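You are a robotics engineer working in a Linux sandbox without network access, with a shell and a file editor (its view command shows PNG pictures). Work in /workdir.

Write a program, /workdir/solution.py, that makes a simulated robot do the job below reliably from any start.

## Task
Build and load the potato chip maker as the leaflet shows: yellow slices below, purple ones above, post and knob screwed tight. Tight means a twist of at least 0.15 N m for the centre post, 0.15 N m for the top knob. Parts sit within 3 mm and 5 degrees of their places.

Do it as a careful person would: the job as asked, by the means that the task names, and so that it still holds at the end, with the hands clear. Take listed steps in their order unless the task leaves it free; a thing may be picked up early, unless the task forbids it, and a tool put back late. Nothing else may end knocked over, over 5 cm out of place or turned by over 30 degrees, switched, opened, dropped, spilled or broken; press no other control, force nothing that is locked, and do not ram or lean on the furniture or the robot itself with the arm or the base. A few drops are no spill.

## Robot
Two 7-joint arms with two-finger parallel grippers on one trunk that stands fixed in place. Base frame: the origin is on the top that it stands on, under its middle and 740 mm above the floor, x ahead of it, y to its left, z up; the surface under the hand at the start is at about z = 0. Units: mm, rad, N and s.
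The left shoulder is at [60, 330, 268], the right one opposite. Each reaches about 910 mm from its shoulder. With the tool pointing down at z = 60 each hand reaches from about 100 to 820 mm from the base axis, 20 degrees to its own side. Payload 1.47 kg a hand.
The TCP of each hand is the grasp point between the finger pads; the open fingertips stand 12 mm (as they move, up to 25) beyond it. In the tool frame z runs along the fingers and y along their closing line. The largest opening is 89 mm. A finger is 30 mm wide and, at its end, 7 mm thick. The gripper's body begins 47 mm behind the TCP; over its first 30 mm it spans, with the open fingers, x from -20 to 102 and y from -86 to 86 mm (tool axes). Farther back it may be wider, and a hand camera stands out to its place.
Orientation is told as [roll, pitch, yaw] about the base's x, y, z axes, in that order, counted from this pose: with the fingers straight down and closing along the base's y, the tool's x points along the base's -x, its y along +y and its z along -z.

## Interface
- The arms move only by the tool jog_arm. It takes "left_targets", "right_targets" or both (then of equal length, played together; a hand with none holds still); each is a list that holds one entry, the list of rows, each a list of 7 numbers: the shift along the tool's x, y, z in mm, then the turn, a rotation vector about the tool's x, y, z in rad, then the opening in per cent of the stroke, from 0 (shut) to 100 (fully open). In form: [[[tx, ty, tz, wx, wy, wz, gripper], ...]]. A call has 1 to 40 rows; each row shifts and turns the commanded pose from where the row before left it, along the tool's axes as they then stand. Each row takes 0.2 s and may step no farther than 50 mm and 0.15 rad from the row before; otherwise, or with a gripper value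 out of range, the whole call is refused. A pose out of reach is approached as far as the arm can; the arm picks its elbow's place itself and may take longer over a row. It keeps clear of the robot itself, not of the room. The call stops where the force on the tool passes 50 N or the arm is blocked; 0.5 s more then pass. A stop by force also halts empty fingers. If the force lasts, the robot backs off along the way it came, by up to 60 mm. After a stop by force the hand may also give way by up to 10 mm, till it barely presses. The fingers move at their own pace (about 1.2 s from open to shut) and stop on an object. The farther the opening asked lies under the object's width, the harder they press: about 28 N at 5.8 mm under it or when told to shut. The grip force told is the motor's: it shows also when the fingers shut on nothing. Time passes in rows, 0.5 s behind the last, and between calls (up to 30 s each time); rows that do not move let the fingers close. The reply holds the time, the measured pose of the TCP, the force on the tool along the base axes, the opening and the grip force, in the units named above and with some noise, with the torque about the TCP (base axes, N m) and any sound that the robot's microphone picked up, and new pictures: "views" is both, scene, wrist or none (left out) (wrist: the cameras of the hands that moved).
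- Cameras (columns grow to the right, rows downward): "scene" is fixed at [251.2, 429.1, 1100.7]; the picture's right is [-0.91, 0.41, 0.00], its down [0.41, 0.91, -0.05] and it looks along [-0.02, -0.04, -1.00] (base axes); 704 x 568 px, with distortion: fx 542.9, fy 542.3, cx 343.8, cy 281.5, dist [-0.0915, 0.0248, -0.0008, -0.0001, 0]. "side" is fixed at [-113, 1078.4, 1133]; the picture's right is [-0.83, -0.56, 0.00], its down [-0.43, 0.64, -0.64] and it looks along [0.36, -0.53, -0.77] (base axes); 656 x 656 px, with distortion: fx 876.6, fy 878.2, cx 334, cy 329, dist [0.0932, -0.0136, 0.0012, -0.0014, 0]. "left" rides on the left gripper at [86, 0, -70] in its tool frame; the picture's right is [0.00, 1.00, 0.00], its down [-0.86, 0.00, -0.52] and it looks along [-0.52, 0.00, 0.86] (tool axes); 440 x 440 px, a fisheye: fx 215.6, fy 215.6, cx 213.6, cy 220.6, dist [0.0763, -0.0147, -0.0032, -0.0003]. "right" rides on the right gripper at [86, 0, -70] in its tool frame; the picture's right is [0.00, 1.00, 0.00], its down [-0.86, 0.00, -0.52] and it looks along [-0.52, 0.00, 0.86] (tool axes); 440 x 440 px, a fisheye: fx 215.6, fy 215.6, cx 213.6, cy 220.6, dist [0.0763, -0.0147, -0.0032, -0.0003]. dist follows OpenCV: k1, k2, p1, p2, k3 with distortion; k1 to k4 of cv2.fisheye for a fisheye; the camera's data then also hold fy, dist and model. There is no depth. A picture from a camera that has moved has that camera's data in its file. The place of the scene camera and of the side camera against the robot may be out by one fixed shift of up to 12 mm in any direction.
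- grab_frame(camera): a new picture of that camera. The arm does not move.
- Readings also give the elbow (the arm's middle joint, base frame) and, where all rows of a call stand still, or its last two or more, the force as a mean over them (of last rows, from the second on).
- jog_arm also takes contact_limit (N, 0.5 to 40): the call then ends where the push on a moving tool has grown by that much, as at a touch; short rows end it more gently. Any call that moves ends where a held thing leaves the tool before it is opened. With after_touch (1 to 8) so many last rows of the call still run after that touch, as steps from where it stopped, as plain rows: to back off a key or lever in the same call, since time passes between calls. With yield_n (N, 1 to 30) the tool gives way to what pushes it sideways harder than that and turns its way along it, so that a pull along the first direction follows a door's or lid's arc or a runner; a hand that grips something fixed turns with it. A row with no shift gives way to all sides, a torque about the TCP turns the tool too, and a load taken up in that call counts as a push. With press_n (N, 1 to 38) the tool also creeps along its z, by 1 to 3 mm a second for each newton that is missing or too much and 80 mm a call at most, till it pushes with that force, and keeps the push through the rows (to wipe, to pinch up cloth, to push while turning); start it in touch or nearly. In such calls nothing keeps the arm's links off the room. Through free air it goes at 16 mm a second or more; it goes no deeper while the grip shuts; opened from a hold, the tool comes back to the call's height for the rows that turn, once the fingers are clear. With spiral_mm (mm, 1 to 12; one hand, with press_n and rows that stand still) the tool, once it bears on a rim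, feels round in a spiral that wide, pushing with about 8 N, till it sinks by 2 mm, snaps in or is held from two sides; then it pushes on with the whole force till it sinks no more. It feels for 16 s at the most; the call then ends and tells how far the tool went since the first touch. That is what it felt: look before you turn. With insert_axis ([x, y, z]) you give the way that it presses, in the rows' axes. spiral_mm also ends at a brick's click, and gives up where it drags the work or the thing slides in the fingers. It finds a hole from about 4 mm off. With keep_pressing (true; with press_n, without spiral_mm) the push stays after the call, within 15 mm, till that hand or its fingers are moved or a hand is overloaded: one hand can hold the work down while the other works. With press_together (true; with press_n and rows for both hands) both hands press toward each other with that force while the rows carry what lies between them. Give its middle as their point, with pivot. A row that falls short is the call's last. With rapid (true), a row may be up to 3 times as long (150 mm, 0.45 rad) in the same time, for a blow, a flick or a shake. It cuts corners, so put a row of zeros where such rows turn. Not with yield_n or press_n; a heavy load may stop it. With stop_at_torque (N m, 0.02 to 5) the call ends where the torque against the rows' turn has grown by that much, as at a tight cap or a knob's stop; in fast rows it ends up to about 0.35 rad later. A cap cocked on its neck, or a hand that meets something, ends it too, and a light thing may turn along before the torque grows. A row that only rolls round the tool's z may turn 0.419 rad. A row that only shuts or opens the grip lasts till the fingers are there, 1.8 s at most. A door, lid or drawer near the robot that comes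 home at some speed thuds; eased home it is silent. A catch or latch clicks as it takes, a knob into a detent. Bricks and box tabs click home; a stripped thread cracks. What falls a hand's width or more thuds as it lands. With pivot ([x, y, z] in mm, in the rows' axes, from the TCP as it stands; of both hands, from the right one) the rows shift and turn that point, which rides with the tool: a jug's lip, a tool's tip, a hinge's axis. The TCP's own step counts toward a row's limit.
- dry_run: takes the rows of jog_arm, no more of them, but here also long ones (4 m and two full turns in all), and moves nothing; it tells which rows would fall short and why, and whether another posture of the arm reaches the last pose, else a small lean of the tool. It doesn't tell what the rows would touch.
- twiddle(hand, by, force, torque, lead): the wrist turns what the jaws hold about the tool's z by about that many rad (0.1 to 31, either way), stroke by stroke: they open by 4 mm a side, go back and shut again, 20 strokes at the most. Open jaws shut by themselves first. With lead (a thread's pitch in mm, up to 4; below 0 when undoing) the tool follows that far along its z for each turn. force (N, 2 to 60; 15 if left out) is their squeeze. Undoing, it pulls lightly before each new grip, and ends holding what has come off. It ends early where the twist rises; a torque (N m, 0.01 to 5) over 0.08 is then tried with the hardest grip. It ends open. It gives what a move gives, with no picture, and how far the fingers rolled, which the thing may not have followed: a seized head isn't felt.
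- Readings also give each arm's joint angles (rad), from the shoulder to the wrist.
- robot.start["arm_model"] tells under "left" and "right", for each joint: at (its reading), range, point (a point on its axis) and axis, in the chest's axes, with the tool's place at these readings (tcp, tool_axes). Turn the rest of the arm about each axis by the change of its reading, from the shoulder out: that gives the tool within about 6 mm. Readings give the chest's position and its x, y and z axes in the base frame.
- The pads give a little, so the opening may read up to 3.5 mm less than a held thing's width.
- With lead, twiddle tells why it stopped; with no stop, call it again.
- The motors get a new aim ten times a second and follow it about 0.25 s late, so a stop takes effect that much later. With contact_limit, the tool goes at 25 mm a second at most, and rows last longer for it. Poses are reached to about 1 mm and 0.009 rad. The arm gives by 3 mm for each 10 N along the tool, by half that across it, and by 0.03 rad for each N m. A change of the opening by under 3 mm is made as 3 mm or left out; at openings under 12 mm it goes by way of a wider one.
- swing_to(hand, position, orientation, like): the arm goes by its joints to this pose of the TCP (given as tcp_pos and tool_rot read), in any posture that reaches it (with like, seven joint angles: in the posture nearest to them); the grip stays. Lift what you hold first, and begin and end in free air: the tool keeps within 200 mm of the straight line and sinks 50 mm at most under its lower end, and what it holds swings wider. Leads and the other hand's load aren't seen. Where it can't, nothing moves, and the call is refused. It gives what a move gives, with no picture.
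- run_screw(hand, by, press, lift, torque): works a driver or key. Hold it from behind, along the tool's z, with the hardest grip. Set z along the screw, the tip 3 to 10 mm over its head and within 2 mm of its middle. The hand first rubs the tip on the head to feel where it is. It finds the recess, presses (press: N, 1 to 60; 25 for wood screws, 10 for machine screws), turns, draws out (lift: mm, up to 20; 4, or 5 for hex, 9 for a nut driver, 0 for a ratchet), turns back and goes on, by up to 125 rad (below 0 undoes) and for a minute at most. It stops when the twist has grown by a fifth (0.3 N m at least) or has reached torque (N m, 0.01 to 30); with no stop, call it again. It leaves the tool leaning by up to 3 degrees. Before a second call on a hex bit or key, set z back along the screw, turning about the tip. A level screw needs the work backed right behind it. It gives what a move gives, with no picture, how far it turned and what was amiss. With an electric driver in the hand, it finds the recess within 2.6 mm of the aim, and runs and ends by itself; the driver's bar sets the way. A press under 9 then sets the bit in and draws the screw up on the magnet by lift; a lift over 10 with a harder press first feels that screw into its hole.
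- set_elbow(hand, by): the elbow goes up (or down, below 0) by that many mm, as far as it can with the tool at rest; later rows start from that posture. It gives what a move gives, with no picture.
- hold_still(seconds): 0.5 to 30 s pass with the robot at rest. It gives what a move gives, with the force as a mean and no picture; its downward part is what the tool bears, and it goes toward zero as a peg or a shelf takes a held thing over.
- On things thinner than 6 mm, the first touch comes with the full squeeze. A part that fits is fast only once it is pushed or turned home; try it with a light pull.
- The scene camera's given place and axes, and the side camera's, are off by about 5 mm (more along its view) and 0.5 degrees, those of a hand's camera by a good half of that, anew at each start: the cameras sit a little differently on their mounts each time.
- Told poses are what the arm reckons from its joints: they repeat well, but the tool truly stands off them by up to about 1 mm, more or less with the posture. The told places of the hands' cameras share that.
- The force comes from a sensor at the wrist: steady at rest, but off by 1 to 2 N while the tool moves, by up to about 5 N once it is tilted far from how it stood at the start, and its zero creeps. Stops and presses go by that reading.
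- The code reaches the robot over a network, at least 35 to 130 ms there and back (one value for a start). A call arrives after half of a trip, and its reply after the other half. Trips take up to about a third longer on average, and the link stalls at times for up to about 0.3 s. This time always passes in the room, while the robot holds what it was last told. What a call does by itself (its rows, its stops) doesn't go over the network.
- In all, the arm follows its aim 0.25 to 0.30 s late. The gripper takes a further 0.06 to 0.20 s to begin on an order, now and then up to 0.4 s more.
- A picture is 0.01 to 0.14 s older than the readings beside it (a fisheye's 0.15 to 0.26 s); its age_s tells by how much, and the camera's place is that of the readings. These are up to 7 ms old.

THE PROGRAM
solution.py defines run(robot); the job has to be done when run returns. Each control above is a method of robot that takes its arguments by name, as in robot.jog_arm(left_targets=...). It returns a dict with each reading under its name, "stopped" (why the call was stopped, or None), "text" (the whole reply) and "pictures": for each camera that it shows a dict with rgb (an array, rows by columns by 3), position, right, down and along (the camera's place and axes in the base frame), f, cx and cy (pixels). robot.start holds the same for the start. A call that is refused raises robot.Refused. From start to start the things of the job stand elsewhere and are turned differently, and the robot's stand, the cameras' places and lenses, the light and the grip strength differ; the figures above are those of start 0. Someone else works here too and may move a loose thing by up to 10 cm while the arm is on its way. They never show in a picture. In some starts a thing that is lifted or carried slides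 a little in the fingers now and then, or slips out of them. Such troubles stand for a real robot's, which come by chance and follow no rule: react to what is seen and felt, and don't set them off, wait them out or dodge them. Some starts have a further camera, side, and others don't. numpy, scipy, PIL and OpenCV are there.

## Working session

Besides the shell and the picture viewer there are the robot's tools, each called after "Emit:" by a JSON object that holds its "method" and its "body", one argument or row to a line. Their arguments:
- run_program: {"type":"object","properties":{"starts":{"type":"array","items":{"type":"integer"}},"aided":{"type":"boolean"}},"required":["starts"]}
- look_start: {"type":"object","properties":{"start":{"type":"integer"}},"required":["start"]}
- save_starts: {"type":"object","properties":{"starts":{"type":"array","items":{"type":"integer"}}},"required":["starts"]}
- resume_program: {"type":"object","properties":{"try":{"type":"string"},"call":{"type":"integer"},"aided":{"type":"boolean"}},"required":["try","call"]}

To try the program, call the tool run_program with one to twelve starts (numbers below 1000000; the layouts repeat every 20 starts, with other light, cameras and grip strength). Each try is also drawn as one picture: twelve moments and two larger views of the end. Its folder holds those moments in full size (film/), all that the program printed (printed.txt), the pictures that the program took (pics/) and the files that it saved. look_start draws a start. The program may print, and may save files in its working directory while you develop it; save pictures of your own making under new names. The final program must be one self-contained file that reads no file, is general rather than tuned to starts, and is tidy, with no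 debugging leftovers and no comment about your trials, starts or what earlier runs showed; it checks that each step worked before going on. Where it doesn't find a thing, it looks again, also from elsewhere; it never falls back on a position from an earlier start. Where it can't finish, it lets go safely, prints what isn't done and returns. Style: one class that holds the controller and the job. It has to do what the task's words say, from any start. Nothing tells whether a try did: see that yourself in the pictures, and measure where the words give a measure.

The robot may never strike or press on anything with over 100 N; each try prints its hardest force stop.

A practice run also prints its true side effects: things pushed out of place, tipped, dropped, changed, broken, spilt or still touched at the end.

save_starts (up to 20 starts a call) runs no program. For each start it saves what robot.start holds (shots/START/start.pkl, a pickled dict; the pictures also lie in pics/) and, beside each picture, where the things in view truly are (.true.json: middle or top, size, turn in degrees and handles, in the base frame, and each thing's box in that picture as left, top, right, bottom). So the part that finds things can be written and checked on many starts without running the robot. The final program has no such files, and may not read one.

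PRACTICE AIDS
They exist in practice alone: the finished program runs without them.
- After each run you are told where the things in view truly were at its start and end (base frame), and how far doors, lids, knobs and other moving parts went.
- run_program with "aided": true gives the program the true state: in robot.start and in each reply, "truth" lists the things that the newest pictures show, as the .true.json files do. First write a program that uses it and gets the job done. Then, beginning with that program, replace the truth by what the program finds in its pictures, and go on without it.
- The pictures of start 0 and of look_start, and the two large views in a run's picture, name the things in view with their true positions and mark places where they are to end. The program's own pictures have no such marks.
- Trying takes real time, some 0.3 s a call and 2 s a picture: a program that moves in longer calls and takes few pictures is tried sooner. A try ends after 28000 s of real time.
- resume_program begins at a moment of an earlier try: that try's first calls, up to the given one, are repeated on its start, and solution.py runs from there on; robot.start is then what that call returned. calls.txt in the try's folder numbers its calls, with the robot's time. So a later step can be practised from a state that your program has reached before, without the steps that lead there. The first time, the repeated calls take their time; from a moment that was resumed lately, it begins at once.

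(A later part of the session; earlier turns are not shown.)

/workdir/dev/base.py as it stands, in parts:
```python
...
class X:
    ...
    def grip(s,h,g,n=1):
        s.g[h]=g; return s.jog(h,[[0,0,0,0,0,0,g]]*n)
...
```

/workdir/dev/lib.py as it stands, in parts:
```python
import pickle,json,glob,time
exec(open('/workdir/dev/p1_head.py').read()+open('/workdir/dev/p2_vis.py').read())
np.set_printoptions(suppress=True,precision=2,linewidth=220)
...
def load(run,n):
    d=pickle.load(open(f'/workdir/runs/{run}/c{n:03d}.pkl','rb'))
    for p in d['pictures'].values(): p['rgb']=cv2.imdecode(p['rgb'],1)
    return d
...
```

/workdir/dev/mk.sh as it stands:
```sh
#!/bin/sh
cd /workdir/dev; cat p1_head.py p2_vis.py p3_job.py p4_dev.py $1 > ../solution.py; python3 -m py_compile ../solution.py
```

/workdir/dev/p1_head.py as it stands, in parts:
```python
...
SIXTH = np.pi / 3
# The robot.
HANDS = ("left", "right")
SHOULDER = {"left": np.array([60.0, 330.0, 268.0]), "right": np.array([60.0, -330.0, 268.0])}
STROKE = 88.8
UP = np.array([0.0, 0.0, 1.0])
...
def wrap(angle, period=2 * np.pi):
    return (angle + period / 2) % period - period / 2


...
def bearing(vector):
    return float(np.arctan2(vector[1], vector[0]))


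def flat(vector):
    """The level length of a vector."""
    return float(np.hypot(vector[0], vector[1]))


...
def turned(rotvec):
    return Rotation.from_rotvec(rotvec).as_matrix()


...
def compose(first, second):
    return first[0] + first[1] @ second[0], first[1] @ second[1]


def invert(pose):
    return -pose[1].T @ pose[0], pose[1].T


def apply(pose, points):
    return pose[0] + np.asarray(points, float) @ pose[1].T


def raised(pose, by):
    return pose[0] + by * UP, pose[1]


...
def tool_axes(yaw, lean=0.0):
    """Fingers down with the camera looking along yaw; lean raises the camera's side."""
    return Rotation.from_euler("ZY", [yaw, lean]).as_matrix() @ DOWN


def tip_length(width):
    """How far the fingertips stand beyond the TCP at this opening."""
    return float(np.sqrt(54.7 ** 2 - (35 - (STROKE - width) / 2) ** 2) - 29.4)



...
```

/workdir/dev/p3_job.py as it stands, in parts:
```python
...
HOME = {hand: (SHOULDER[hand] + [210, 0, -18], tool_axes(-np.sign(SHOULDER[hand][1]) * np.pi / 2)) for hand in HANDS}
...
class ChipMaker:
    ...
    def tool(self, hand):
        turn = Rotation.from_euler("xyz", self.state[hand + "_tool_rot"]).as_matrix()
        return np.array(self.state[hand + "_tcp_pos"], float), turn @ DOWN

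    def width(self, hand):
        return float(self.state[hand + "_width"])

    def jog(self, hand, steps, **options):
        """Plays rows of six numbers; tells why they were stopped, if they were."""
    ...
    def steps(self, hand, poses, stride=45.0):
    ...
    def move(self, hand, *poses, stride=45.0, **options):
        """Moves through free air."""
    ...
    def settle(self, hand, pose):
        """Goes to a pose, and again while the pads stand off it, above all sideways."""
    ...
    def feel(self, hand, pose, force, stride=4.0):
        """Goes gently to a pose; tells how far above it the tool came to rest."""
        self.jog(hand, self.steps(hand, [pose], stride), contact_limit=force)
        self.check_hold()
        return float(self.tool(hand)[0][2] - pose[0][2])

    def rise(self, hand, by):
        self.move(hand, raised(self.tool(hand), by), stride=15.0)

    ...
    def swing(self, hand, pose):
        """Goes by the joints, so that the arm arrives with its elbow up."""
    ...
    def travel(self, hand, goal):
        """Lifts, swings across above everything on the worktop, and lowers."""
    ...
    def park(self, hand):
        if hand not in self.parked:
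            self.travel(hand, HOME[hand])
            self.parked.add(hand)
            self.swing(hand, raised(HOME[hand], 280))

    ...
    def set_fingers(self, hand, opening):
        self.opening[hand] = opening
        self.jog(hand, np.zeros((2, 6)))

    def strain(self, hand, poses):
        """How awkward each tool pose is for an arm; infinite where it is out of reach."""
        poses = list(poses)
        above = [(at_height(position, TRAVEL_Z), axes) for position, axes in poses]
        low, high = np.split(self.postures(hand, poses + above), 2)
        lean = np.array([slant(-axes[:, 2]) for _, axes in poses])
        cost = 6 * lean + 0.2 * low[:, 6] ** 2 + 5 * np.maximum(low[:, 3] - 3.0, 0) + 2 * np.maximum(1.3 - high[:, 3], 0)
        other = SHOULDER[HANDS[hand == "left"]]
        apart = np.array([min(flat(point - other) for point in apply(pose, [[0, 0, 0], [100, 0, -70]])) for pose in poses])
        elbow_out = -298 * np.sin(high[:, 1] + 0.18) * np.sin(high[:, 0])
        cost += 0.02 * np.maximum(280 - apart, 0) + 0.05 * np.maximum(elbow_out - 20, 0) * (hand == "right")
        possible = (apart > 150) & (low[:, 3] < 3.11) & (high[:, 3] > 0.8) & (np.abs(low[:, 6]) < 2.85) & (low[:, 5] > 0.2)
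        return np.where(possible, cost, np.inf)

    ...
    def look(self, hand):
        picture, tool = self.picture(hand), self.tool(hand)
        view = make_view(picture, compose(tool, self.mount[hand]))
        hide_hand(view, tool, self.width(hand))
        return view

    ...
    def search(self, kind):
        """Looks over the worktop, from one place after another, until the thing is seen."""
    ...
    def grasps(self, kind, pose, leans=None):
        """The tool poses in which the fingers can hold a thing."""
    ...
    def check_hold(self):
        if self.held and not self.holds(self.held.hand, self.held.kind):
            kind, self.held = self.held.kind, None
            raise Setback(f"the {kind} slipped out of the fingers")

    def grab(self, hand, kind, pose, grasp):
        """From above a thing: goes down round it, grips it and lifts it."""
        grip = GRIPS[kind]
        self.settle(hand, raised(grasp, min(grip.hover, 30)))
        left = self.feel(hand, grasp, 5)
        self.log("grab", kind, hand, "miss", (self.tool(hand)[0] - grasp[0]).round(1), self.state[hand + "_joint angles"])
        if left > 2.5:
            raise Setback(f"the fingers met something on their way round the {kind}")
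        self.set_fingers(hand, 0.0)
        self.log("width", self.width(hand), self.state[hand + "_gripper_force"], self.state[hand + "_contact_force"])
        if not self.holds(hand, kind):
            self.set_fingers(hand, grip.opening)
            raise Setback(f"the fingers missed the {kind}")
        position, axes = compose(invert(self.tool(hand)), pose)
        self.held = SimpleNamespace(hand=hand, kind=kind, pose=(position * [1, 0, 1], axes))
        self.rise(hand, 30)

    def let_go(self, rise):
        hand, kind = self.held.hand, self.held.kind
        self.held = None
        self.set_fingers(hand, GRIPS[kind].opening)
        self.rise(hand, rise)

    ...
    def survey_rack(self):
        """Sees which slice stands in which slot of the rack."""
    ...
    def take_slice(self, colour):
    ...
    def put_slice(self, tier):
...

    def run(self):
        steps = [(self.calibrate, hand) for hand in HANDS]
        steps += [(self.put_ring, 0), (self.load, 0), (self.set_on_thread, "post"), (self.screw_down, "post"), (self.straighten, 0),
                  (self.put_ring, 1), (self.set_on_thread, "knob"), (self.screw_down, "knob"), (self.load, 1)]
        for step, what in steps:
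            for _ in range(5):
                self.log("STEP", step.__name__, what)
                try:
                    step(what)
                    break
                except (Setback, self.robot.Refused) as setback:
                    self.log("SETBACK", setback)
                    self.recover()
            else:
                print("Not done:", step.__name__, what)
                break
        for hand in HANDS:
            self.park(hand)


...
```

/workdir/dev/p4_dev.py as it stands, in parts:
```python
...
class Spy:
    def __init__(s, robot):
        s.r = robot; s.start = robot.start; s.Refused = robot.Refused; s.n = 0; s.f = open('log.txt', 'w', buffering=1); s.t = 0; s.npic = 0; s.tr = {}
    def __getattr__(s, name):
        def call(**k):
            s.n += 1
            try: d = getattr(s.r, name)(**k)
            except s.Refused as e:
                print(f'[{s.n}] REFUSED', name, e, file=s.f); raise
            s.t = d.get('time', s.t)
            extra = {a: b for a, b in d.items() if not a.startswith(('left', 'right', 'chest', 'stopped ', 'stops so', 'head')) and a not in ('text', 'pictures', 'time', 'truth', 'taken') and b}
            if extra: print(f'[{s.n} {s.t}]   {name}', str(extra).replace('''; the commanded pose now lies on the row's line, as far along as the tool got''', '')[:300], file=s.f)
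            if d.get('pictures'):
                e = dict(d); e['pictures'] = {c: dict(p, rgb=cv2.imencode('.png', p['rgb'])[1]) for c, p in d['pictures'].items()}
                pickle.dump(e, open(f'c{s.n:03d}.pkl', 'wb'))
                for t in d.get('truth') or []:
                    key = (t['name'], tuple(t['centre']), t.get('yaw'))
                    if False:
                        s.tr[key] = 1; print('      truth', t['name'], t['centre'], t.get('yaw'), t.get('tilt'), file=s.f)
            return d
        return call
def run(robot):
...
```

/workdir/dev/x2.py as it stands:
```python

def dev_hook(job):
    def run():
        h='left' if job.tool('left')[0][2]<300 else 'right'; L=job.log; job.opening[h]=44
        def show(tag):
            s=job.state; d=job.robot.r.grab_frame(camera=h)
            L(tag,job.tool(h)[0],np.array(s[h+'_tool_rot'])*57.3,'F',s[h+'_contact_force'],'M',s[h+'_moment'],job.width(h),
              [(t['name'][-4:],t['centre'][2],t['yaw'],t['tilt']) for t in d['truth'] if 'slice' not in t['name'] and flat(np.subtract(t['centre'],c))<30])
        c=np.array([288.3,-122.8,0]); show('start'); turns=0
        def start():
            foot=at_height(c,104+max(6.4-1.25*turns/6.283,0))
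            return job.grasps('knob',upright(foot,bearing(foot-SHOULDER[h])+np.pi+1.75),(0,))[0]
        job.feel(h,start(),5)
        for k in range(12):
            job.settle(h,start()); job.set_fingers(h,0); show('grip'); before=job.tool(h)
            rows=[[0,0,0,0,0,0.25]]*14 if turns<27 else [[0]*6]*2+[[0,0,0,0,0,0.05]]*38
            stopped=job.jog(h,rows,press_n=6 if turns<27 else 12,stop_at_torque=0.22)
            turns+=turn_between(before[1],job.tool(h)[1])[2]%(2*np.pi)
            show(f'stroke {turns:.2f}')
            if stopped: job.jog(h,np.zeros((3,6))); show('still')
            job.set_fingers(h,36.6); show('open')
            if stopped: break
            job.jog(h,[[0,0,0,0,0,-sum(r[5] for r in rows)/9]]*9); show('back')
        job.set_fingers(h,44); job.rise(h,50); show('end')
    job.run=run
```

```bash
cd /workdir/dev; python3 - <<'EOF'
s=open('p3_job.py').read()
a=s.index("    def run(self):"); b=s.index("        for step, what in steps:")
s=s[:a]+'''    def plan(self):
        return [(self.calibrate, "left"), (self.calibrate, "right"),
                (self.put_ring, 0), (self.load, 0), (self.set_on_thread, "post"), (self.screw_down, "post"), (self.straighten, 0),
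                (self.put_ring, 1), (self.set_on_thread, "knob"), (self.screw_down, "knob"), (self.load, 1)]

    def run(self):
'''+s[b:].replace("in steps:","in self.plan():")
open('p3_job.py','w').write(s)
d=open('p4_dev.py').read()
d=d.replace("            return d\n","""            if s.watch: s.watch(s, name, k, d)
            return d
""").replace("s.npic = 0;","s.npic = 0; s.watch = None;")
open('p4_dev.py','w').write(d)
EOF
cat > res.py <<'EOF'
# res.py run call "step what" [nsteps] [extra hook file defining dev_more(job)]
import sys,base64,os
run,call,step=sys.argv[1:4]; n=int(sys.argv[4]) if len(sys.argv)>4 else 99
blob=base64.b64encode(open(f'/workdir/runs/{run}/s{int(call):03d}.pkl','rb').read()).decode()
t=f'''
def dev_hook(job):
    import base64
    job.__dict__.update(pickle.loads(base64.b64decode("{blob}")))
    plan=job.plan(); i=[f"{{p[-2].__name__}} {{p[-1]}}" for p in plan].index("{step}")
    job.plan=lambda: plan[i:i+{n}]
    if 'dev_more' in globals(): dev_more(job)
'''+(open(sys.argv[5]).read() if len(sys.argv)>5 else '')
open('/workdir/dev/_res.py','w').write(t); os.system('/workdir/dev/mk.sh _res.py')
EOF
cat > w1.py <<'EOF'

def dev_more(job):
    def watch(s,name,k,d):
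        h='left' if 'left_targets' in k or k.get('hand')=='left' else 'right'
        T=s.r.grab_frame(camera=h)['truth']; rg=[t for t in T if 'ring' in t['name'] and t['centre'][2]==19]; di=[t for t in T if 'dish' in t['name']]
        if not rg or not di: return
        rg=rg[0]; out={}
        for t in T:
            o=np.subtract(t['centre'],rg['centre'])
            if 'slice' in t['name'] and flat(o)<70:
                a=bearing(o)-np.radians(rg['yaw']); out[int(round(a/SIXTH))%6]='%2.0f/%d'%(50*wrap(a,SIXTH),t['tilt'])
        rows=np.array(k.get(h+'_targets',[[[0]*7]])[0])
        print(f'[{s.n}]',rows[:,:6].sum(0).round(1)[[0,1,2,5]],d[h+'_width'],'F',d[h+'_contact_force'],di[0]['centre'][:2],di[0]['yaw'],di[0]['tilt'],'|',*[out.get(i,'  - ') for i in range(6)],file=s.f)
    job.robot.watch=watch
EOF
grep STEP ../runs/012_start12/log.txt ../runs/012_start23/log.txt| head -20 | cut -d/ -f3-; 
```

```text
012_start12/log.txt:[0 0] STEP calibrate left
012_start12/log.txt:[1 0.8] STEP calibrate right
012_start12/log.txt:[2 1.7] STEP put_ring 0
012_start12/log.txt:[24 37.6] STEP load 0
012_start12/log.txt:[143 199.3] STEP set_on_thread post
012_start12/log.txt:[167 237.4] STEP screw_down post
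012_start12/log.txt:[230 350.3] STEP straighten 0
012_start12/log.txt:[269 400.9] STEP put_ring 1
012_start12/log.txt:[297 445.1] STEP set_on_thread knob
012_start12/log.txt:[326 487.1] STEP screw_down knob
012_start12/log.txt:[425 681.8] STEP load 1
012_start12/log.txt:[428 685.9] STEP load 1
012_start12/log.txt:[432 692.8] STEP load 1
012_start12/log.txt:[436 699.8] STEP load 1
012_start12/log.txt:[440 706.7] STEP load 1
012_start23/log.txt:[0 0] STEP calibrate left
012_start23/log.txt:[1 0.8] STEP calibrate right
012_start23/log.txt:[2 1.8] STEP put_ring 0
012_start23/log.txt:[26 43.2] STEP load 0
012_start23/log.txt:[141 209.8] STEP set_on_thread post
```

```bash
cd /workdir/dev; python3 res.py 012_start12 143 "set_on_thread post" 2 w1.py
```

```text
(no output)
```

Emit:
{"method": "resume_program", "body": {
  "try": "012_start12",
  "call": 143,
  "aided": true
}}

```text
start 12: the program ran to its end; ended at 360 s after 182 calls; force stops 0; side effects: none; picture: runs/013_start12/film.png
truly, at the start (base frame, mm): drip dish middle [328.0, 284.0, 21.0], turned 170.0 degrees; slotted ring middle [267.0, -201.0, 13.0], turned -97.0 degrees; yellow potato slice middle [232.0, 568.0, 28.0], turned -96.0 degrees; yellow potato slice middle [276.0, 563.0, 28.0], turned -96.0 degrees; yellow potato slice middle [320.0, 559.0, 28.0], turned -96.0 degrees; yellow potato slice middle [364.0, 554.0, 28.0], turned -96.0 degrees; yellow potato slice middle [407.0, 550.0, 28.0], turned -96.0 degrees; yellow potato slice middle [451.0, 546.0, 28.0], turned -96.0 degrees; slotted ring middle [426.0, -129.0, 13.0], turned -97.0 degrees; purple potato slice middle [240.0, 647.0, 28.0], turned -96.0 degrees; purple potato slice middle [284.0, 643.0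, 28.0], turned -96.0 degrees; purple potato slice middle [328.0, 638.0, 28.0], turned -96.0 degrees; purple potato slice middle [372.0, 634.0, 28.0], turned -96.0 degrees; purple potato slice middle [415.0, 630.0, 28.0], turned -96.0 degrees; purple potato slice middle [459.0, 625.0, 28.0], turned -96.0 degrees; centre post middle [426.0, -260.0, 49.0], turned 83.0 degrees
truly, at the end (base frame, mm): drip dish middle [328.0, 285.0, 21.0], turned 171.0 degrees; slotted ring middle [267.0, -201.0, 13.0], turned -97.0 degrees; yellow potato slice middle [377.0, 305.0, 35.0], turned -158.0 degrees; yellow potato slice middle [368.0, 255.0, 35.0], turned 142.0 degrees; yellow potato slice middle [322.0, 236.0, 35.0], turned 81.0 degrees; yellow potato slice middle [283.0, 269.0, 35.0], turned -159.0 degrees; yellow potato slice middle [291.0, 317.0, 35.0], turned 141.0 degrees; yellow potato slice middle [336.0, 335.0, 35.0], turned -98.0 degrees; slotted ring middle [329.0, 285.0, 19.0], turned -38.0 degrees; purple potato slice middle [240.0, 647.0, 28.0], turned -96.0 degrees; purple potato slice middle [284.0, 643.0, 28.0], turned -96.0 degrees; purple potato slice middle [328.0, 638.0, 28.0], turned -96.0 degrees; purple potato slice middle [372.0, 634.0, 28.0], turned -96.0 degrees; purple potato slice middle [415.0, 630.0, 28.0], turned -96.0 degrees; purple potato slice middle [459.0, 625.0, 28.0], turned -96.0 degrees; centre post middle [328.0, 285.0, 73.0], turned 137.0 degrees
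```

```bash
cd /workdir/runs; grep -v "confirm\|STEP\|still\| grip \|stroke" 013_start12/log.txt | sed 's/\.0\([],]\)/\1/g; s/  */ /g' | cut -c1-130 | tail -n +8
```

```text
[8] [ 0.1 -0.1 -28.8 0. ] 45.9 F [-0.3, 0.1, -0.3] [328, 284] 170.0 0 | 0/8 1/8 1/8 0/8 0/8 -0/8
[9] [0 0 0 0] 45.9 F [-0.1, 0, 0.1] [328, 284] 170.0 0 | 0/8 1/8 1/8 0/8 0/8 -0/8
[10] [-0.1 0.1 59. -0. ] 45.9 F [-0.5, -0.1, 0.2] [328, 284] 170.0 0 | 0/8 1/8 1/8 0/8 0/8 -0/8
[11] [0. 0. 0. 0.] 45.9 F [-0.6, 0.2, 0.2] [328, 284] 170.0 0 | 0/8 1/8 1/8 0/8 0/8 -0/8
[12] [ 1.1 1.7 49.8 0. ] 45.9 F [-0.2, -0.2, 0] [328, 284] 170.0 0 | 0/8 1/8 1/8 0/8 0/8 -0/8
[13] [-0.3 -0.5 0.1 -0. ] 45.9 F [-0.4, -0.1, 0.2] [328, 284] 170.0 0 | 0/8 1/8 1/8 0/8 0/8 -0/8
[14] [-0. -0.7 0.1 0. ] 45.9 F [-0.3, 0, 0.1] [328, 284] 170.0 0 | 0/8 1/8 1/8 0/8 0/8 -0/8
[15] [-0.2 0.4 -0.2 -0. ] 45.9 F [-0.4, 0, 0] [328, 284] 170.0 0 | 0/8 1/8 1/8 0/8 0/8 -0/8
[16] [ 0.6 0.7 29.9 -0. ] 45.9 F [-0.5, -0.3, -0.1] [328, 284] 170.0 0 | 0/8 1/8 1/8 0/8 0/8 -0/8
[16 224.9] grab post right miss [ 0. -0.2 0.2] [0.18, 0.002, 0.009, 2.595, 0.005, 0.548, 0.183]
[17] [0. 0. 0. 0.] 26.7 F [-0.5, 0.1, 0.6] [328, 284] 170.0 0 | 0/8 1/8 1/8 0/8 0/8 -0/8
[17 226.5] width 26.7 22.4 [-0.5, 0.1, 0.6]
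[18] [ -0.1 -0. -30. 0. ] 26.7 F [-0.3, -0.5, -0.2] [328, 284] 170.0 0 | 0/8 1/8 1/8 0/8 0/8 -0/8
[19] [ -0.4 -0.2 -108.3 0. ] 26.7 F [-0.3, 0.1, -0.4] [328, 284] 170.0 0 | 0/8 1/8 1/8 0/8 0/8 -0/8
[20] [0 0 0 0] 26.7 F [-0.5, -0.3, -0.3] [328, 284] 170.0 0 | 0/8 1/8 1/8 0/8 0/8 -0/8
[21] [ 0.2 0.4 77. 0. ] 26.7 F [-0.6, 0.4, 0.6] [328, 284] 170.0 0 | 0/8 1/8 1/8 0/8 0/8 -0/8
[22] [0. 0. 0. 0.] 26.7 F [-0.4, 0, -0.4] [328, 284] 170.0 0 | 0/8 1/8 1/8 0/8 0/8 -0/8
[22 233.6] in hand post [-1.4 0. -0. ] [0.4 2.6 0. ] 0.69 0.85
[23] [ 2.6 0.8 20.6 -0. ] 26.7 F [-0.6, 0, 0] [328, 284] 170.0 0 | 0/8 1/8 1/8 0/8 0/8 -0/8
[24 236.9] jog_arm {'stopped': "stopped in row 9 (right hand): the force on the tool changed by as much as was asked"}
[24] [ 0.6 -0.4 16.2 0. ] 26.7 F [-0.3, -1.7, -1.7] [328, 285] 171.0 0 | 0/8 1/8 1/7 -1/8 -2/9 -0/9
[24 236.9] on thread 8.41 [-0.3, -1.7, -1.7] [0.12, 0.07, 0]
[25] [0. 0. 0. 0.] 45.6 F [-0.4, 0, 0] [328, 285] 171.0 0 | 0/8 1/8 1/8 -2/8 -2/9 -0/8
[26] [ -3.8 0.4 -79.9 0. ] 45.6 F [-0.4, -0.1, 0.1] [328, 285] 171.0 0 | 0/8 1/8 1/8 -2/8 -2/9 -0/8
[27] [ -1.2 0.1 -24.8 0. ] 45.6 F [-0.5, 0, 0.5] [328, 285] 171.0 0 | 1/8 1/8 1/8 -2/8 -2/9 -0/8
[28] [0 0 0 0] 45.6 F [0, 0.1, 0.2] [328, 285] 171.0 0 | 1/8 1/8 1/8 -2/8 -2/9 -0/8
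[29] [0 0 0 0] 45.6 F [-0.5, 0, -0.1] [328, 285] 171.0 0 | 1/8 1/8 1/8 -2/8 -2/9 -0/8
[30] [0 0 0 0] 88.7 F [0.2, -0.1, 0] [328, 285] 171.0 0 | 1/8 1/8 1/8 -2/8 -2/9 -0/8
[31] [0 0 0 0] 88.7 F [0.1, 0, -0.2] [328, 285] 171.0 0 | 1/8 1/8 1/8 -2/8 -2/9 -0/8
[32] [ 0.1 0.2 24.3 -0. ] 45.9 F [-0.1, -0.1, 0] [328, 285] 171.0 0 | 1/8 1/8 1/8 -2/8 -2/9 -0/8
[33] [0. 0. 0. 0.] 45.9 F [-0.1, 0, 0.2] [328, 285] 171.0 0 | 1/8 1/8 1/8 -2/8 -2/9 -0/8
[33 252.9] stands [326.67 285.88 35.38] 1.0 0.76
[34] [-1.6 -0.6 78.4 0. ] 45.9 F [0, 0.3, 0] [328, 285] 171.0 0 | 1/8 1/8 1/8 -2/8 -2/9 -0/8
[35] [ 0.5 -0.8 0.6 -0. ] 45.9 F [-0.3, 0.1, 0.3] [328, 285] 171.0 0 | 1/8 1/8 1/8 -2/8 -2/9 -0/8
[36] [0. 0. 0. 0.] 45.9 F [-0.2, -0.1, 0.2] [328, 285] 171.0 0 | 1/8 1/8 1/8 -2/8 -2/9 -0/8
[36 259.2] centre 0.34 0.85
[37] [ 0.2 -0.3 0.4 -1.6] 45.9 F [0.1, 0, -0.1] [328, 285] 171.0 0 | 1/8 1/8 1/8 -2/8 -2/9 -0/8
[38] [0. 0. 0. 0.] 45.9 F [0.1, -0.2, 0] [328, 285] 171.0 0 | 1/8 1/8 1/8 -2/8 -2/9 -0/8
[38 262.8] centre 1.19 0.86
[39] [ 0.2 1.2 3.6 -0. ] 45.9 F [-0.2, -0.2, 0.2] [328, 285] 171.0 0 | 1/8 1/8 1/8 -2/8 -2/9 -0/8
[40] [ 0.2 0.3 -0.5 0. ] 45.9 F [0.1, 0, 0.2] [328, 285] 171.0 0 | 1/8 1/8 1/8 -2/8 -2/9 -0/8
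[41] [0. 0. 0. 0.] 26.7 F [-0.6, 0.1, 0.3] [328, 285] 171.0 0 | 1/8 1/8 1/8 -2/8 -2/9 -0/8
[42] [0. 0. 0. 3.1] 26.7 F [-2.6, -2.9, 3.3] [328, 285] 171.0 0 | 1/8 1/8 1/8 -2/8 -2/9 -0/8
[43] [0. 0. 0. 0.] 36.9 F [0, -0.1, 0.1] [328, 285] 171.0 0 | 1/8 1/8 1/8 -2/8 -2/9 -0/8
[44] [ 0. 0. -8. -3.1] 36.3 F [-0.2, 0, -0.1] [328, 285] 171.0 0 | 1/8 1/8 1/8 -2/8 -2/9 -0/8
[45] [-1. -0.2 6.1 0. ] 36.9 F [0.3, -0.2, 0] [328, 285] 171.0 0 | 1/8 1/8 1/8 -2/8 -2/9 -0/8
[46] [0. 0. 0. 0.] 26.7 F [0.3, -0.1, 0.1] [328, 285] 171.0 0 | 1/8 1/8 1/8 -1/8 -2/9 -0/8
[47] [0. 0. 0. 3.1] 26.7 F [-2, 3.1, 6.2] [328, 285] 171.0 0 | 1/8 1/8 1/8 -1/8 -2/9 -0/8
[48] [0. 0. 0. 0.] 36.9 F [0.1, -0.1, 0.1] [328, 285] 171.0 0 | 1/8 1/8 1/8 -1/8 -2/9 -0/8
[49] [ 0. 0. -8. -3.1] 36.3 F [0.5, -0.1, 0] [328, 285] 171.0 0 | 1/8 1/8 1/8 -1/8 -2/9 -0/8
[50] [ 0.9 -0.1 6.3 0. ] 36.3 F [0.2, 0, 0] [328, 285] 171.0 0 | 1/8 1/8 1/8 -1/8 -2/9 -0/8
[51] [0. 0. 0. 0.] 26.7 F [1.2, 0, 0.3] [328, 285] 171.0 0 | 1/8 1/8 1/8 -1/9 -2/9 -0/8
[52] [0. 0. 0. 3.1] 26.7 F [-2.6, -2.7, 6.2] [328, 285] 171.0 0 | 0/8 1/8 0/8 -2/9 -2/9 -0/8
[53] [0. 0. 0. 0.] 36.9 F [0.1, -0.1, 0.1] [328, 285] 171.0 0 | 0/8 1/8 0/8 -2/9 -2/9 -0/8
[54] [ 0. 0. -8. -3.1] 36.9 F [0.4, -0.1, 0] [328, 285] 171.0 0 | 0/8 1/8 0/8 -2/9 -2/9 -0/8
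[55] [-0.7 0.1 6.3 -0. ] 36.3 F [0.2, 0, -0.2] [328, 285] 171.0 0 | 0/8 1/8 0/8 -2/9 -2/9 -0/8
[56] [ 0.8 -0.4 0.5 -0. ] 36.9 F [0.1, 0.1, 0.2] [328, 285] 171.0 0 | 0/8 1/8 0/8 -2/9 -2/9 -0/8
[57] [ 0. 0.8 -0.4 0. ] 36.9 F [0.1, -0.2, -0.1] [328, 285] 171.0 0 | 0/8 1/8 0/8 -2/9 -2/9 -0/8
[58] [0. 0. 0. 0.] 26.7 F [-0.7, 0, 0.2] [328, 285] 171.0 0 | 0/8 1/8 0/8 -2/9 -2/9 -0/8
[59] [0. 0. 0. 3.1] 26.7 F [-2, 0.7, 5.1] [328, 285] 171.0 0 | 0/8 1/8 0/8 -2/9 -2/9 -0/8
[60] [0. 0. 0. 0.] 36.9 F [0, -0.2, 0.1] [328, 285] 171.0 0 | 0/8 1/8 0/8 -2/9 -2/9 -0/8
[61] [ 0. 0. -8. -3.1] 36.3 F [0.3, 0.1, -0.1] [328, 285] 171.0 0 | 0/8 1/8 0/8 -2/9 -2/9 -0/8
[62] [-0.6 0.2 6.7 0. ] 36.3 F [0.2, 0, 0] [328, 285] 171.0 0 | 0/8 1/8 0/8 -2/9 -2/9 -0/8
[63] [ 0.7 -0.3 -0.3 -0. ] 36.3 F [0.1, 0, 0.2] [328, 285] 171.0 0 | 0/8 1/8 0/8 -2/9 -2/9 -0/8
[64] [0. 0. 0. 0.] 26.7 F [-1.3, 0.2, 0.6] [328, 285] 171.0 0 | 0/8 1/8 0/8 -2/9 -2/9 -0/8
[65] [0. 0. 0. 3.1] 26.7 F [-6.7, -3, 11.4] [328, 285] 171.0 0 | 0/8 1/8 0/8 -2/9 -2/9 -0/8
[66] [0. 0. 0. 0.] 36.9 F [0.2, 0, 0.2] [328, 285] 171.0 0 | 0/8 1/8 0/8 -2/9 -2/9 -0/8
[67] [ 0. 0. -8. -3.1] 36.9 F [0.6, -0.1, -0.1] [328, 285] 171.0 0 | 0/8 1/8 0/8 -2/9 -2/9 -0/8
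[68] [-1.2 0.1 3.3 -0. ] 36.9 F [0.1, -0.2, 0] [328, 285] 171.0 0 | 0/8 1/8 0/8 -2/9 -2/9 -0/8
[69] [0. 0. 0. 0.] 26.7 F [-0.3, -0.1, 0.3] [328, 285] 171.0 0 | 0/8 1/8 0/8 -2/9 -2/9 -0/8
[70] [0. 0. 0. 3.1] 26.7 F [-4.8, 4.4, 11.9] [328, 285] 171.0 0 | 0/8 1/8 0/8 -2/9 -2/9 -0/8
[71] [0. 0. 0. 0.] 36.9 F [0.2, 0.1, 0] [328, 285] 171.0 0 | 0/8 1/8 0/8 -2/9 -2/9 -0/8
[72] [ 0. 0. -8. -3.1] 36.9 F [0.3, 0, -0.2] [328, 285] 171.0 0 | 0/8 1/8 0/8 -2/9 -2/9 -0/8
[73] [ 1.8 -0.1 1.5 0. ] 36.9 F [0.3, 0, 0.1] [328, 285] 171.0 0 | 0/8 1/8 0/8 -2/9 -2/9 -0/8
[74] [-0.2 0.6 0. -0. ] 36.9 F [0.4, 0.3, 0] [328, 285] 171.0 0 | 0/8 1/8 0/8 -2/9 -2/9 -0/8
[75] [-0. -1.1 0.2 0. ] 36.9 F [0.3, -0.1, 0.1] [328, 285] 171.0 0 | 0/8 1/8 0/8 -2/9 -2/9 -0/8
[76] [0. 0. 0. 0.] 26.7 F [0.1, 0.1, 0] [328, 285] 171.0 0 | 0/8 1/8 0/8 -2/9 -2/9 -0/8
[77 341.8] jog_arm {'stopped': 'stopped in row 3 (left hand): the torque grew by the amount asked; the commanded pose is now the m
[77] [0. 0. 0. 3.1] 26.7 F [0, -0.8, 0] [328, 285] 171.0 0 | 0/8 1/8 0/8 -2/9 -2/9 -0/8
[78] [0. 0. 0. 0.] 36.9 F [0.2, 0, 0.1] [328, 285] 171.0 0 | 0/8 1/8 0/8 -2/9 -2/9 -0/8
[79] [ 0. 0. -8. -0.1] 36.9 F [0, -0.2, 0] [328, 285] 171.0 0 | 0/8 1/8 0/8 -2/9 -2/9 -0/8
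[80] [-1.1 -0.2 7.2 0. ] 36.9 F [0.2, -0.1, -0.1] [328, 285] 171.0 0 | 0/8 1/8 0/8 -2/9 -2/9 -0/8
[81] [0.4 0.3 0.8 0. ] 36.9 F [0.1, 0.1, 0.1] [328, 285] 171.0 0 | 0/8 1/8 0/8 -2/9 -2/9 -0/8
[82] [ 0.3 -0.4 0. 0. ] 36.9 F [0.2, 0, 0] [328, 285] 171.0 0 | 0/8 1/8 0/8 -2/9 -2/9 -0/8
[83] [0. 0. 0. 0.] 26.7 F [-1.2, -0.1, 0.1] [328, 285] 171.0 0 | 0/8 1/8 0/8 -2/9 -2/9 -0/8
[84 351.3] jog_arm {'stopped': 'stopped in row 5 (left hand): the torque grew by the amount asked; the commanded pose is now the m
[84] [0. 0. 0. 0.5] 26.7 F [-1.1, 0.3, 0.3] [328, 285] 171.0 0 | 0/8 1/8 0/8 -2/9 -2/9 -0/8
[85] [0. 0. 0. 0.] 36.3 F [0.1, 0, 0.2] [328, 285] 171.0 0 | 0/8 1/8 0/8 -2/9 -2/9 -0/8
[86] [ -0.4 -0.2 -80. 0. ] 36.3 F [0.1, 0, -0.4] [328, 285] 171.0 0 | 0/8 1/8 0/8 -2/9 -2/9 -0/8
[87] [0. 0. 0. 0.] 36.3 F [0, 0.1, -0.2] [328, 285] 171.0 0 | 0/8 1/8 0/8 -2/9 -2/9 -0/8
[87 355.1] stands [326.87 284.77 26.73] 1.0 0.85
[88] [0. 0. 0. 0.] 36.3 F [0.2, 0, -0.3] [328, 285] 171.0 0 | 0/8 1/8 0/8 -2/9 -2/9 -0/8
[88 356] see ring 0 [327.8 285.1 10. ] 82.1 1.0 0.71 0.59
[89] [ -0.2 -0.1 -34.7 0. ] 36.3 F [0.1, -0.1, 0] [328, 285] 171.0 0 | 0/8 1/8 0/8 -2/9 -2/9 -0/8
[90] [0 0 0 0] 36.3 F [0.2, 0.2, 0] [328, 285] 171.0 0 | 0/8 1/8 0/8 -2/9 -2/9 -0/8
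[91] [0 0 0 0] 36.3 F [0.2, 0.1, -0.1] [328, 285] 171.0 0 | 0/8 1/8 0/8 -2/9 -2/9 -0/8
cpu 2
```

```bash
cd /workdir/runs; awk '/STEP put_ring 1/{f=1} /STEP set_on/{if(f)exit} f' 012_start115/log.txt | sed 's/  */ /g' | cut -c1-130; grep -h -B1 "in hand" 010_*/log.txt 012_*/log.txt | grep -v "^--" | sed 's/  */ /g; s/^\[[0-9. ]*\]//' | paste - - | sort -k5,5 -s | awk '{$1="";$3="";$4="";print}' | cut -c1-70 | paste - - ; cd ../dev; python3 - <<'EOF'
from lib import *
for n in range(250,282):
    try: d=load('012_start115',n)
    except: continue
    print(n,[(t['centre'],t['yaw'],t['tilt']) for t in d['truth'] if 'ring' in t['name']])
EOF
```

```text
[250 379.6] STEP put_ring 1
[256 390.6] search ring [(array([245.6, -54.1, 2.5]), 1.0, 0.87)]
[256 390.6] search post []
[262 402.3] confirm ring [248.5 -59.5 4.3] 28.0 0.85 0.82
[264 405.3] grab ring left miss [-0.1 -0.2 -0.2] [1.049, 0.229, 0.068, 2.388, -0.023, 0.522, 0.051]
[265 406.7] width 28.9 23.5 [0.0, 0.1, 0.5]
[270 412.6] still 0.65
[270 412.6] in hand ring [-0.5 0.1 0.4] [0.1 0.2 0.1] 0.63 0.63
[270 412.6] confirm dish [348.9 320.1 -0. ] 0.0 0.31 0.94
[275 419.4] jog_arm {'stopped': "stopped in row 12 (left hand): the force on the tool changed by as much as was asked"}
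[275 419.4] ring down 0.5 [-0.3, 0.2, 0.6]
[278 423.2] see ring 1 [348.8 320. 86. ] 90.5 0.88 0.61 0.19
[278 423.2] confirm dish [348.2 320.4 0. ] 0.0 1.0 1.0
[278 423.2] see ring again 1 [348.7 320.1 86. ] 97.9 0.87 0.86 0.75
 0.79   knob [ 0.6 -0. -0.6] [-0. -0.3 0. ] 0.45 0.81	 0.48   knob [ 0.6 -0. -1.7] [ 0. 0.1 -0. ] 0.44 0.9
 0.93   knob [ 0.3 -0. -0.1] [ 0. -0.3 -0. ] 0.46 0.93	 0.67   knob [-0. 0. -1.] [-0. -1.6 0. ] 0.51 1.0
 0.91   knob [ 0.5 -0. -0.8] [ 0. -0. -0.] 0.48 0.91	 0.73   knob [ 0.7 0. -1.2] [-0.1 -1.2 0. ] 0.51 1.0
 0.8   knob [ 0.4 0. -0.9] [-0.1 -1.1 0. ] 0.48 0.96	 0.95   knob [ 0.6 -0. -0.4] [-0. -0.4 -0. ] 0.46 0.98
 0.81   knob [ 0. -0. -0.5] [ 0. -0.3 -0. ] 0.45 0.81	 0.71   knob [-0.2 -0. -0.6] [ 0. -0.1 0. ] 0.45 0.86
 0.8   knob [ 0.6 -0. -0.1] [ 0. -0.3 -0. ] 0.46 0.86	 0.89   knob [ 0.6 0. -0.5] [-0. -0. 0.] 0.47 0.91
 0.91   knob [ 0.6 0. -0.5] [-0. -0. -0.] 0.47 0.93	 0.78   post [-1.3 0. 0.6] [0.1 1.2 0. ] 0.7 0.82
 0.72   post [-1.3 -0. -0.1] [-0.2 1.7 -0. ] 0.59 0.9	 0.63   post [-0.8 0.1 -0.7] [0.2 2.8 0. ] 0.68 0.84
 0.8   post [-1.4 0. 1.8] [0.1 1.2 0. ] 0.71 0.89	 0.72   post [-1.1 0. 0.2] [-0.4 1.2 0. ] 0.68 0.77
 0.9   post [-0.8 -0.1 0.1] [0.1 1.9 0. ] 0.71 0.85	 0.78   post [-0.8 -0. -0.1] [-0.5 1.9 -0. ] 0.69 0.89
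 0.78   post [-1.4 0. 0.5] [-0. 1.6 -0. ] 0.68 0.85	 0.76   post [-1.1 0. 1. ] [-0.4 0.9 0. ] 0.7 0.78
 0.79   post [-1.3 0. 0.2] [0.3 2. 0. ] 0.61 0.89	 0.69   post [-1.1 0. -0.5] [0.1 2.5 0. ] 0.68 0.85
 0.77   post [-0.7 -0. 0.1] [-0.2 1. 0. ] 0.68 0.83	 0.87   ring [ 0.5 0. -0.1] [ 0. -0.4 -0. ] 0.73 0.83
 0.89   ring [ 0.4 -0. 0.3] [ 0.1 -0.1 0.1] 0.74 0.91	 0.87   ring [-0.1 0. -0.2] [0.1 0.2 0.2] 0.66 0.93
 0.62   ring [-0. 0. 0.3] [0.3 0.1 0.1] 0.64 0.69	 0.89   ring [ 0.3 -0. 0.4] [ 0.1 -0.4 -0. ] 0.75 0.91
 0.88   ring [0.3 0. 0. ] [ 0.2 -0.5 -0.2] 0.75 0.86	 0.89   ring [ 0.2 0.1 -0.4] [ 0.1 -0. -0.1] 0.73 0.91
 0.72   ring [-0.4 0. 0.5] [ 0.1 0. -0.4] 0.72 0.71	 0.89   ring [-0.9 -0. 0.1] [ 0.2 0.2 -0.1] 0.69 0.92
 0.79   ring [-0.1 -0. 0.3] [0.1 0.1 0.2] 0.7 0.76	 0.93   ring [ 0.4 0. -0.1] [0. 0.2 0.3] 0.69 0.93
 0.94   ring [-0. 0.1 0.1] [0.2 0.2 0. ] 0.69 0.96	 0.93   ring [-0.1 0.1 0.1] [0.1 0.1 0.2] 0.67 0.93
 0.9   ring [ 0. 0. -0.4] [0.1 0.1 0.2] 0.67 0.91	 0.9   ring [ 0.4 -0. 0.1] [ 0.1 -0.3 -0.2] 0.72 0.94
 0.92   ring [ 0.2 -0. 0.4] [ 0.1 -0.3 -0.1] 0.73 0.93	 0.88   ring [0.4 0. 0. ] [ 0. -0.4 -0.1] 0.73 0.86
 0.9   ring [ 0.2 -0. -0.2] [ 0.1 -0. 0.1] 0.74 0.91	 0.9   ring [ 0. 0. -0.2] [0. 0.2 0. ] 0.66 0.91
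 0.65   ring [-0.5 0.1 0.4] [0.1 0.2 0.1] 0.63 0.63	 0.91   ring [ 0.4 -0. -0.1] [ 0.2 -0.4 -0.1] 0.74 0.91
 0.82   ring [ 0.7 0. -0. ] [ 0.2 -0.3 -0.1] 0.74 0.87	 0.68   ring [ 0. -0. 0.] [ 0.3 -0.1 1.1] 0.66 0.7
 0.86   ring [-0.2 -0. -0.1] [ 0. 0.2 -0.1] 0.72 0.88	
250 [([248.0, -60.0, 13.0], -92.0, 0), ([349.0, 321.0, 19.0], -30.0, 0)]
256 [([248.0, -60.0, 13.0], -92.0, 0), ([349.0, 321.0, 19.0], -30.0, 0)]
262 [([248.0, -60.0, 13.0], -92.0, 0), ([349.0, 321.0, 19.0], -30.0, 0)]
270 [([349.0, 320.0, 148.0], -22.0, 0), ([349.0, 321.0, 19.0], -30.0, 0)]
278 [([349.0, 320.0, 95.0], -22.0, 0), ([349.0, 321.0, 19.0], -30.0, 0)]
```

```bash
cd /workdir/dev; cat > sw.py <<'EOF'
import re
class Src:
    def __init__(s,f): s.f='/workdir/dev/'+f; s.t=open(s.f).read()
    def span(s,name):
        m=re.search(r'^    def %s\(.*?(?=\n    def |\n    # ---|\n\ndef run)'%name,s.t,re.S|re.M) or re.search(r'^def %s\(.*?(?=\n\n\S|\Z)'%name,s.t,re.S|re.M)
        return m.start(),m.end()
    def swap(s,name,new):
        a,b=s.span(name); s.t=s.t[:a]+(new.strip('\n')+'\n' if new else '')+(s.t[b:] if new else s.t[b:].lstrip('\n')); s.save()
    def after(s,name,new):
        a,b=s.span(name); s.t=s.t[:b]+('\n' if s.t[a]==' ' else '\n\n')+new.strip('\n')+'\n'+s.t[b:]; s.save()
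    def rep(s,a,b,n=1):
        assert s.t.count(a)==n,(a,s.t.count(a)); s.t=s.t.replace(a,b); s.save()
    def save(s): open(s.f,'w').write(s.t)
H,V,J=Src('p1_head.py'),Src('p2_vis.py'),Src('p3_job.py')
EOF
python3 - <<'EOF'
from sw import *
J.swap('go','''
    def unpark(self, hand):
        if hand in self.parked:
            self.swing(hand, HOME[hand])
            self.parked.discard(hand)

    def go(self, hand, goal):
        self.park(OTHER[hand])
        self.unpark(hand)
        self.travel(hand, goal)
''')
J.rep('SHOULDER[HANDS[hand == "left"]]','SHOULDER[OTHER[hand]]')
H.rep('HANDS = ("left", "right")\n','HANDS = ("left", "right")\nOTHER = {"left": "right", "right": "left"}\n')
H.after('raised','''
def backed(pose, by):
    """A tool pose drawn back along its fingers."""
    return pose[0] - by * pose[1][:, 2], pose[1]
''')
J.swap('holds','''
    def holds(self, hand, width):
        return max(width - 4.5, 0.8) < self.width(hand) < width + 2
''')
J.rep("self.holds(self.held.hand, self.held.kind)","self.holds(self.held.hand, self.held.width)")
J.rep("self.holds(hand, kind)","self.holds(hand, grip.width)",2)
J.rep("hand=hand, kind=kind, pose=","hand=hand, kind=kind, width=grip.width, pose=")
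EOF
cat > x3.py <<'EOF'

def dev_more(job):
    def go():
        L=job.log; job.survey_rack(); job.take_slice('yellow')
        job.go('left',(np.array([380.,90,110]),turned([0.5,0,0])@tool_axes(np.pi))); job.let_go(100); job.robot.hold_still(seconds=2)
        for yaw in (np.pi-0.9,np.pi+0.9):
            job.opening['right']=STROKE; job.go('right',(np.array([350.,90,230]),tool_axes(yaw+0.8))); job.look('right')
        T=lambda:[t for t in job.state['truth'] if 'yellow' in t['name'] and t['centre'][1]<400]
        L(T()); c=np.array(T()[0]['centre']); c[2]=T()[0]['foot_top_z'][0]+1.5
        h,o='right','left'; job.opening[h]=52
        g=(c+(tip_length(44)-1.2)*UP,tool_axes(np.pi+0.8)); job.go(h,raised(g,40)); job.look(h); job.settle(h,raised(g,8))
        L('feel',job.feel(h,raised(g,-4),3,1.0),job.state[h+'_contact_force'])
        job.jog(h,[[0,0,-1.4,0,0,0]]); L(job.tool(h)[0]-g[0],job.state[h+'_contact_force'])
        job.set_fingers(h,0); L('width',job.width(h),job.tool(h)[0]-g[0],job.state[h+'_contact_force'],job.state[h+'_gripper_force'])
        job.held=SimpleNamespace(hand=h,kind='yellow',width=44,pose=(np.array([0,0,tip_length(44)-1.2]),np.array([[0,0,-1],[1,0,0],[0,-1,0.]])))
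        job.rise(h,30); job.look(h); L(T())
        axes=tool_axes(np.pi/2,-np.pi/4); M=np.array([300.,0,300]); job.go(h,(M-axes@job.held.pose[0],axes)); job.look(h); L(T(),job.state[h+'_joint angles'])
        pose=compose(job.tool(h),job.held.pose); g=max(job.grasps('yellow',pose,(0,)),key=lambda g:g[1][0,0])
        job.opening[o]=18; job.unpark(o); job.set_fingers(o,18); job.swing(o,backed(g,70)); L(job.state[o+'_joint angles']); job.move(o,backed(g,30)); job.look(o)
        job.jog(o,job.steps(o,[g],4),contact_limit=3); L('miss',(job.tool(o)[0]-g[0])@g[1],job.state['text'][:300]); job.look(o)
        job.set_fingers(o,0); L('width',job.width(o),job.width(h),job.state[o+'_contact_force'])
        job.held=SimpleNamespace(hand=o,kind='yellow',width=3,pose=compose(invert(job.tool(o)),pose))
        job.set_fingers(h,60); job.move(h,backed(job.tool(h),80)); job.look(o); L(T(),apply(invert(job.tool(o)),T()[0]['centre']))
        job.put_slice(0)
    job.plan=lambda:[(lambda w:go(),0)]
    job.recover=lambda:1/0
EOF
python3 res.py 012_start12 24 "load 0" 1 x3.py
```

```text
(no output)
```

Emit:
{"method": "resume_program", "body": {
  "try": "012_start12",
  "call": 24,
  "aided": true
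}}

```text
start 12: the program ran to its end; ended at 88 s after 33 calls; force stops 0; side effects: none; picture: runs/014_start12/film.png
truly, at the start (base frame, mm): drip dish middle [328.0, 284.0, 21.0], turned 170.0 degrees; slotted ring middle [267.0, -201.0, 13.0], turned -97.0 degrees; yellow potato slice middle [232.0, 568.0, 28.0], turned -96.0 degrees; yellow potato slice middle [276.0, 563.0, 28.0], turned -96.0 degrees; yellow potato slice middle [320.0, 559.0, 28.0], turned -96.0 degrees; yellow potato slice middle [364.0, 554.0, 28.0], turned -96.0 degrees; yellow potato slice middle [407.0, 550.0, 28.0], turned -96.0 degrees; yellow potato slice middle [451.0, 546.0, 28.0], turned -96.0 degrees; slotted ring middle [426.0, -129.0, 13.0], turned -97.0 degrees; purple potato slice middle [240.0, 647.0, 28.0], turned -96.0 degrees; purple potato slice middle [284.0, 643.0, 28.0], turned -96.0 degrees; purple potato slice middle [328.0, 638.0, 28.0], turned -96.0 degrees; purple potato slice middle [372.0, 634.0, 28.0], turned -96.0 degrees; purple potato slice middle [415.0, 630.0, 28.0], turned -96.0 degrees; purple potato slice middle [459.0, 625.0, 28.0], turned -96.0 degrees; centre post middle [426.0, -260.0, 49.0], turned 83.0 degrees
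truly, at the end (base frame, mm): drip dish middle [328.0, 284.0, 21.0], turned 170.0 degrees; slotted ring middle [267.0, -201.0, 13.0], turned -97.0 degrees; yellow potato slice middle [232.0, 568.0, 28.0], turned -96.0 degrees; yellow potato slice middle [276.0, 563.0, 28.0], turned -96.0 degrees; yellow potato slice middle [320.0, 559.0, 28.0], turned -96.0 degrees; yellow potato slice middle [364.0, 554.0, 28.0], turned -96.0 degrees; yellow potato slice middle [407.0, 550.0, 28.0], turned -96.0 degrees; yellow potato slice middle [384.0, 129.0, 1.0], turned 172.0 degrees; slotted ring middle [328.0, 284.0, 19.0], turned -39.0 degrees; purple potato slice middle [240.0, 647.0, 28.0], turned -96.0 degrees; purple potato slice middle [284.0, 643.0, 28.0], turned -96.0 degrees; purple potato slice middle [328.0, 638.0, 28.0], turned -96.0 degrees; purple potato slice middle [372.0, 634.0, 28.0], turned -96.0 degrees; purple potato slice middle [415.0, 630.0, 28.0], turned -96.0 degrees; purple potato slice middle [459.0, 625.0, 28.0], turned -96.0 degrees; centre post middle [426.0, -260.0, 49.0], turned 83.0 degrees
CRASH STEP','slice down'): pickle.dump({k: v for k, v in self.__dict__.items() if k not in ('robot', 'state') and not callable(v)}, open(f's{spy.n:03d}.pkl', 'wb'))
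       ^^^^^^^^^^^^^^^^^^^^^^^^^^^^^
ValueError: The truth value of an array with more than one element is ambiguous. Use a.any() or a.all()
```

```bash
cd /workdir/runs; sed 's/\.0\([],]\)/\1/g; s/  */ /g' 014_start12/log.txt | cut -c1-260 | tail -n +8
```

```text
[8 48.3] slice yellow [ 0.5 0.2 -0. ] 1.0 0.82
[11 52.7] grab yellow left miss [ 0.9 -0.2 0.4] [-0.517, 0.213, 0.012, 2.33, 0, 0.595, 0.958]
[12 54.2] width 2.5 18.3 [-0.1, -0.1, 0]
[26 78.2] [{'name': 'yellow potato slice', 'centre': [384, 129, 1], 'size': [44, 3, 44], 'yaw': 172, 'tilt': 90, 'foot_top_z': [0, 3]}]
[32 86.8] jog_arm {'stopped': "stopped in row 12 (right hand): the force on the tool changed by as much as was asked"}
[32 86.8] feel 3.07 [-0.3, -0.5, 0.7]
Traceback (most recent call last):
 File "solution.py", line 1221, in run
 try: job.run()
 ~~~~~~~^^
 File "solution.py", line 1173, in run
 step(what)
 ~~~~^^^^^^
 File "solution.py", line 1255, in <lambda>
 job.plan=lambda:[(lambda w:go(),0)]
 ~~^^
 File "solution.py", line 1243, in go
 job.jog(h,[[0,0,-1.4,0,0,0]]); L(job.tool(h)[0]-g[0],job.state[h+'_contact_force'])
 ~^^^^^^^^^^^^^^^^^^^^^^^^^^^^^^^^^^^^^^^^^^^^^^^^^^^
 File "solution.py", line 1216, in log
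 if w[0] in ('STEP','slice down'): pickle.dump({k: v for k, v in self.__dict__.items() if k not in ('robot', 'state') and not callable(v)}, open(f's{spy.n:03d}.pkl', 'wb'))
 ^^^^^^^^^^^^^^^^^^^^^^^^^^^^^
ValueError: The truth value of an array with more than one element is ambiguous. Use a.any() or a.all()
cpu 1
```

```bash
cd /workdir/dev; sed -i "s/if w\[0\] in (/if str(w[0]) in (/" p4_dev.py; python3 res.py 012_start12 24 "load 0" 1 x3.py
```

```text
(no output)
```

Emit:
{"method": "resume_program", "body": {
  "try": "012_start12",
  "call": 24,
  "aided": true
}}

```text
start 12: the program ran to its end; ended at 92 s after 37 calls; force stops 0; side effects: none; picture: runs/015_start12/film.png
truly, at the start (base frame, mm): drip dish middle [328.0, 284.0, 21.0], turned 170.0 degrees; slotted ring middle [267.0, -201.0, 13.0], turned -97.0 degrees; yellow potato slice middle [232.0, 568.0, 28.0], turned -96.0 degrees; yellow potato slice middle [276.0, 563.0, 28.0], turned -96.0 degrees; yellow potato slice middle [320.0, 559.0, 28.0], turned -96.0 degrees; yellow potato slice middle [364.0, 554.0, 28.0], turned -96.0 degrees; yellow potato slice middle [407.0, 550.0, 28.0], turned -96.0 degrees; yellow potato slice middle [451.0, 546.0, 28.0], turned -96.0 degrees; slotted ring middle [426.0, -129.0, 13.0], turned -97.0 degrees; purple potato slice middle [240.0, 647.0, 28.0], turned -96.0 degrees; purple potato slice middle [284.0, 643.0, 28.0], turned -96.0 degrees; purple potato slice middle [328.0, 638.0, 28.0], turned -96.0 degrees; purple potato slice middle [372.0, 634.0, 28.0], turned -96.0 degrees; purple potato slice middle [415.0, 630.0, 28.0], turned -96.0 degrees; purple potato slice middle [459.0, 625.0, 28.0], turned -96.0 degrees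; centre post middle [426.0, -260.0, 49.0], turned 83.0 degrees
truly, at the end (base frame, mm): drip dish middle [328.0, 284.0, 21.0], turned 170.0 degrees; slotted ring middle [267.0, -201.0, 13.0], turned -97.0 degrees; yellow potato slice middle [232.0, 568.0, 28.0], turned -96.0 degrees; yellow potato slice middle [276.0, 563.0, 28.0], turned -96.0 degrees; yellow potato slice middle [320.0, 559.0, 28.0], turned -96.0 degrees; yellow potato slice middle [364.0, 554.0, 28.0], turned -96.0 degrees; yellow potato slice middle [407.0, 550.0, 28.0], turned -96.0 degrees; yellow potato slice middle [382.0, 137.0, 1.0], turned 162.0 degrees; slotted ring middle [328.0, 284.0, 19.0], turned -39.0 degrees; purple potato slice middle [240.0, 647.0, 28.0], turned -96.0 degrees; purple potato slice middle [284.0, 643.0, 28.0], turned -96.0 degrees; purple potato slice middle [328.0, 638.0, 28.0], turned -96.0 degrees; purple potato slice middle [372.0, 634.0, 28.0], turned -96.0 degrees; purple potato slice middle [415.0, 630.0, 28.0], turned -96.0 degrees; purple potato slice middle [459.0, 625.0, 28.0], turned -96.0 degrees; centre post middle [426.0, -260.0, 49.0], turned 83.0 degrees
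CRASH l last):
  File "solution.py", line 1221, in run
    try: job.run()
         ~~~~~~~^^
  File "solution.py", line 1177, in run
    self.recover()
    ~~~~~~~~~~~~^^
  File "solution.py", line 1256, in <lambda>
    job.recover=lambda:1/0
                       ~^~
ZeroDivisionError: division by zero
```

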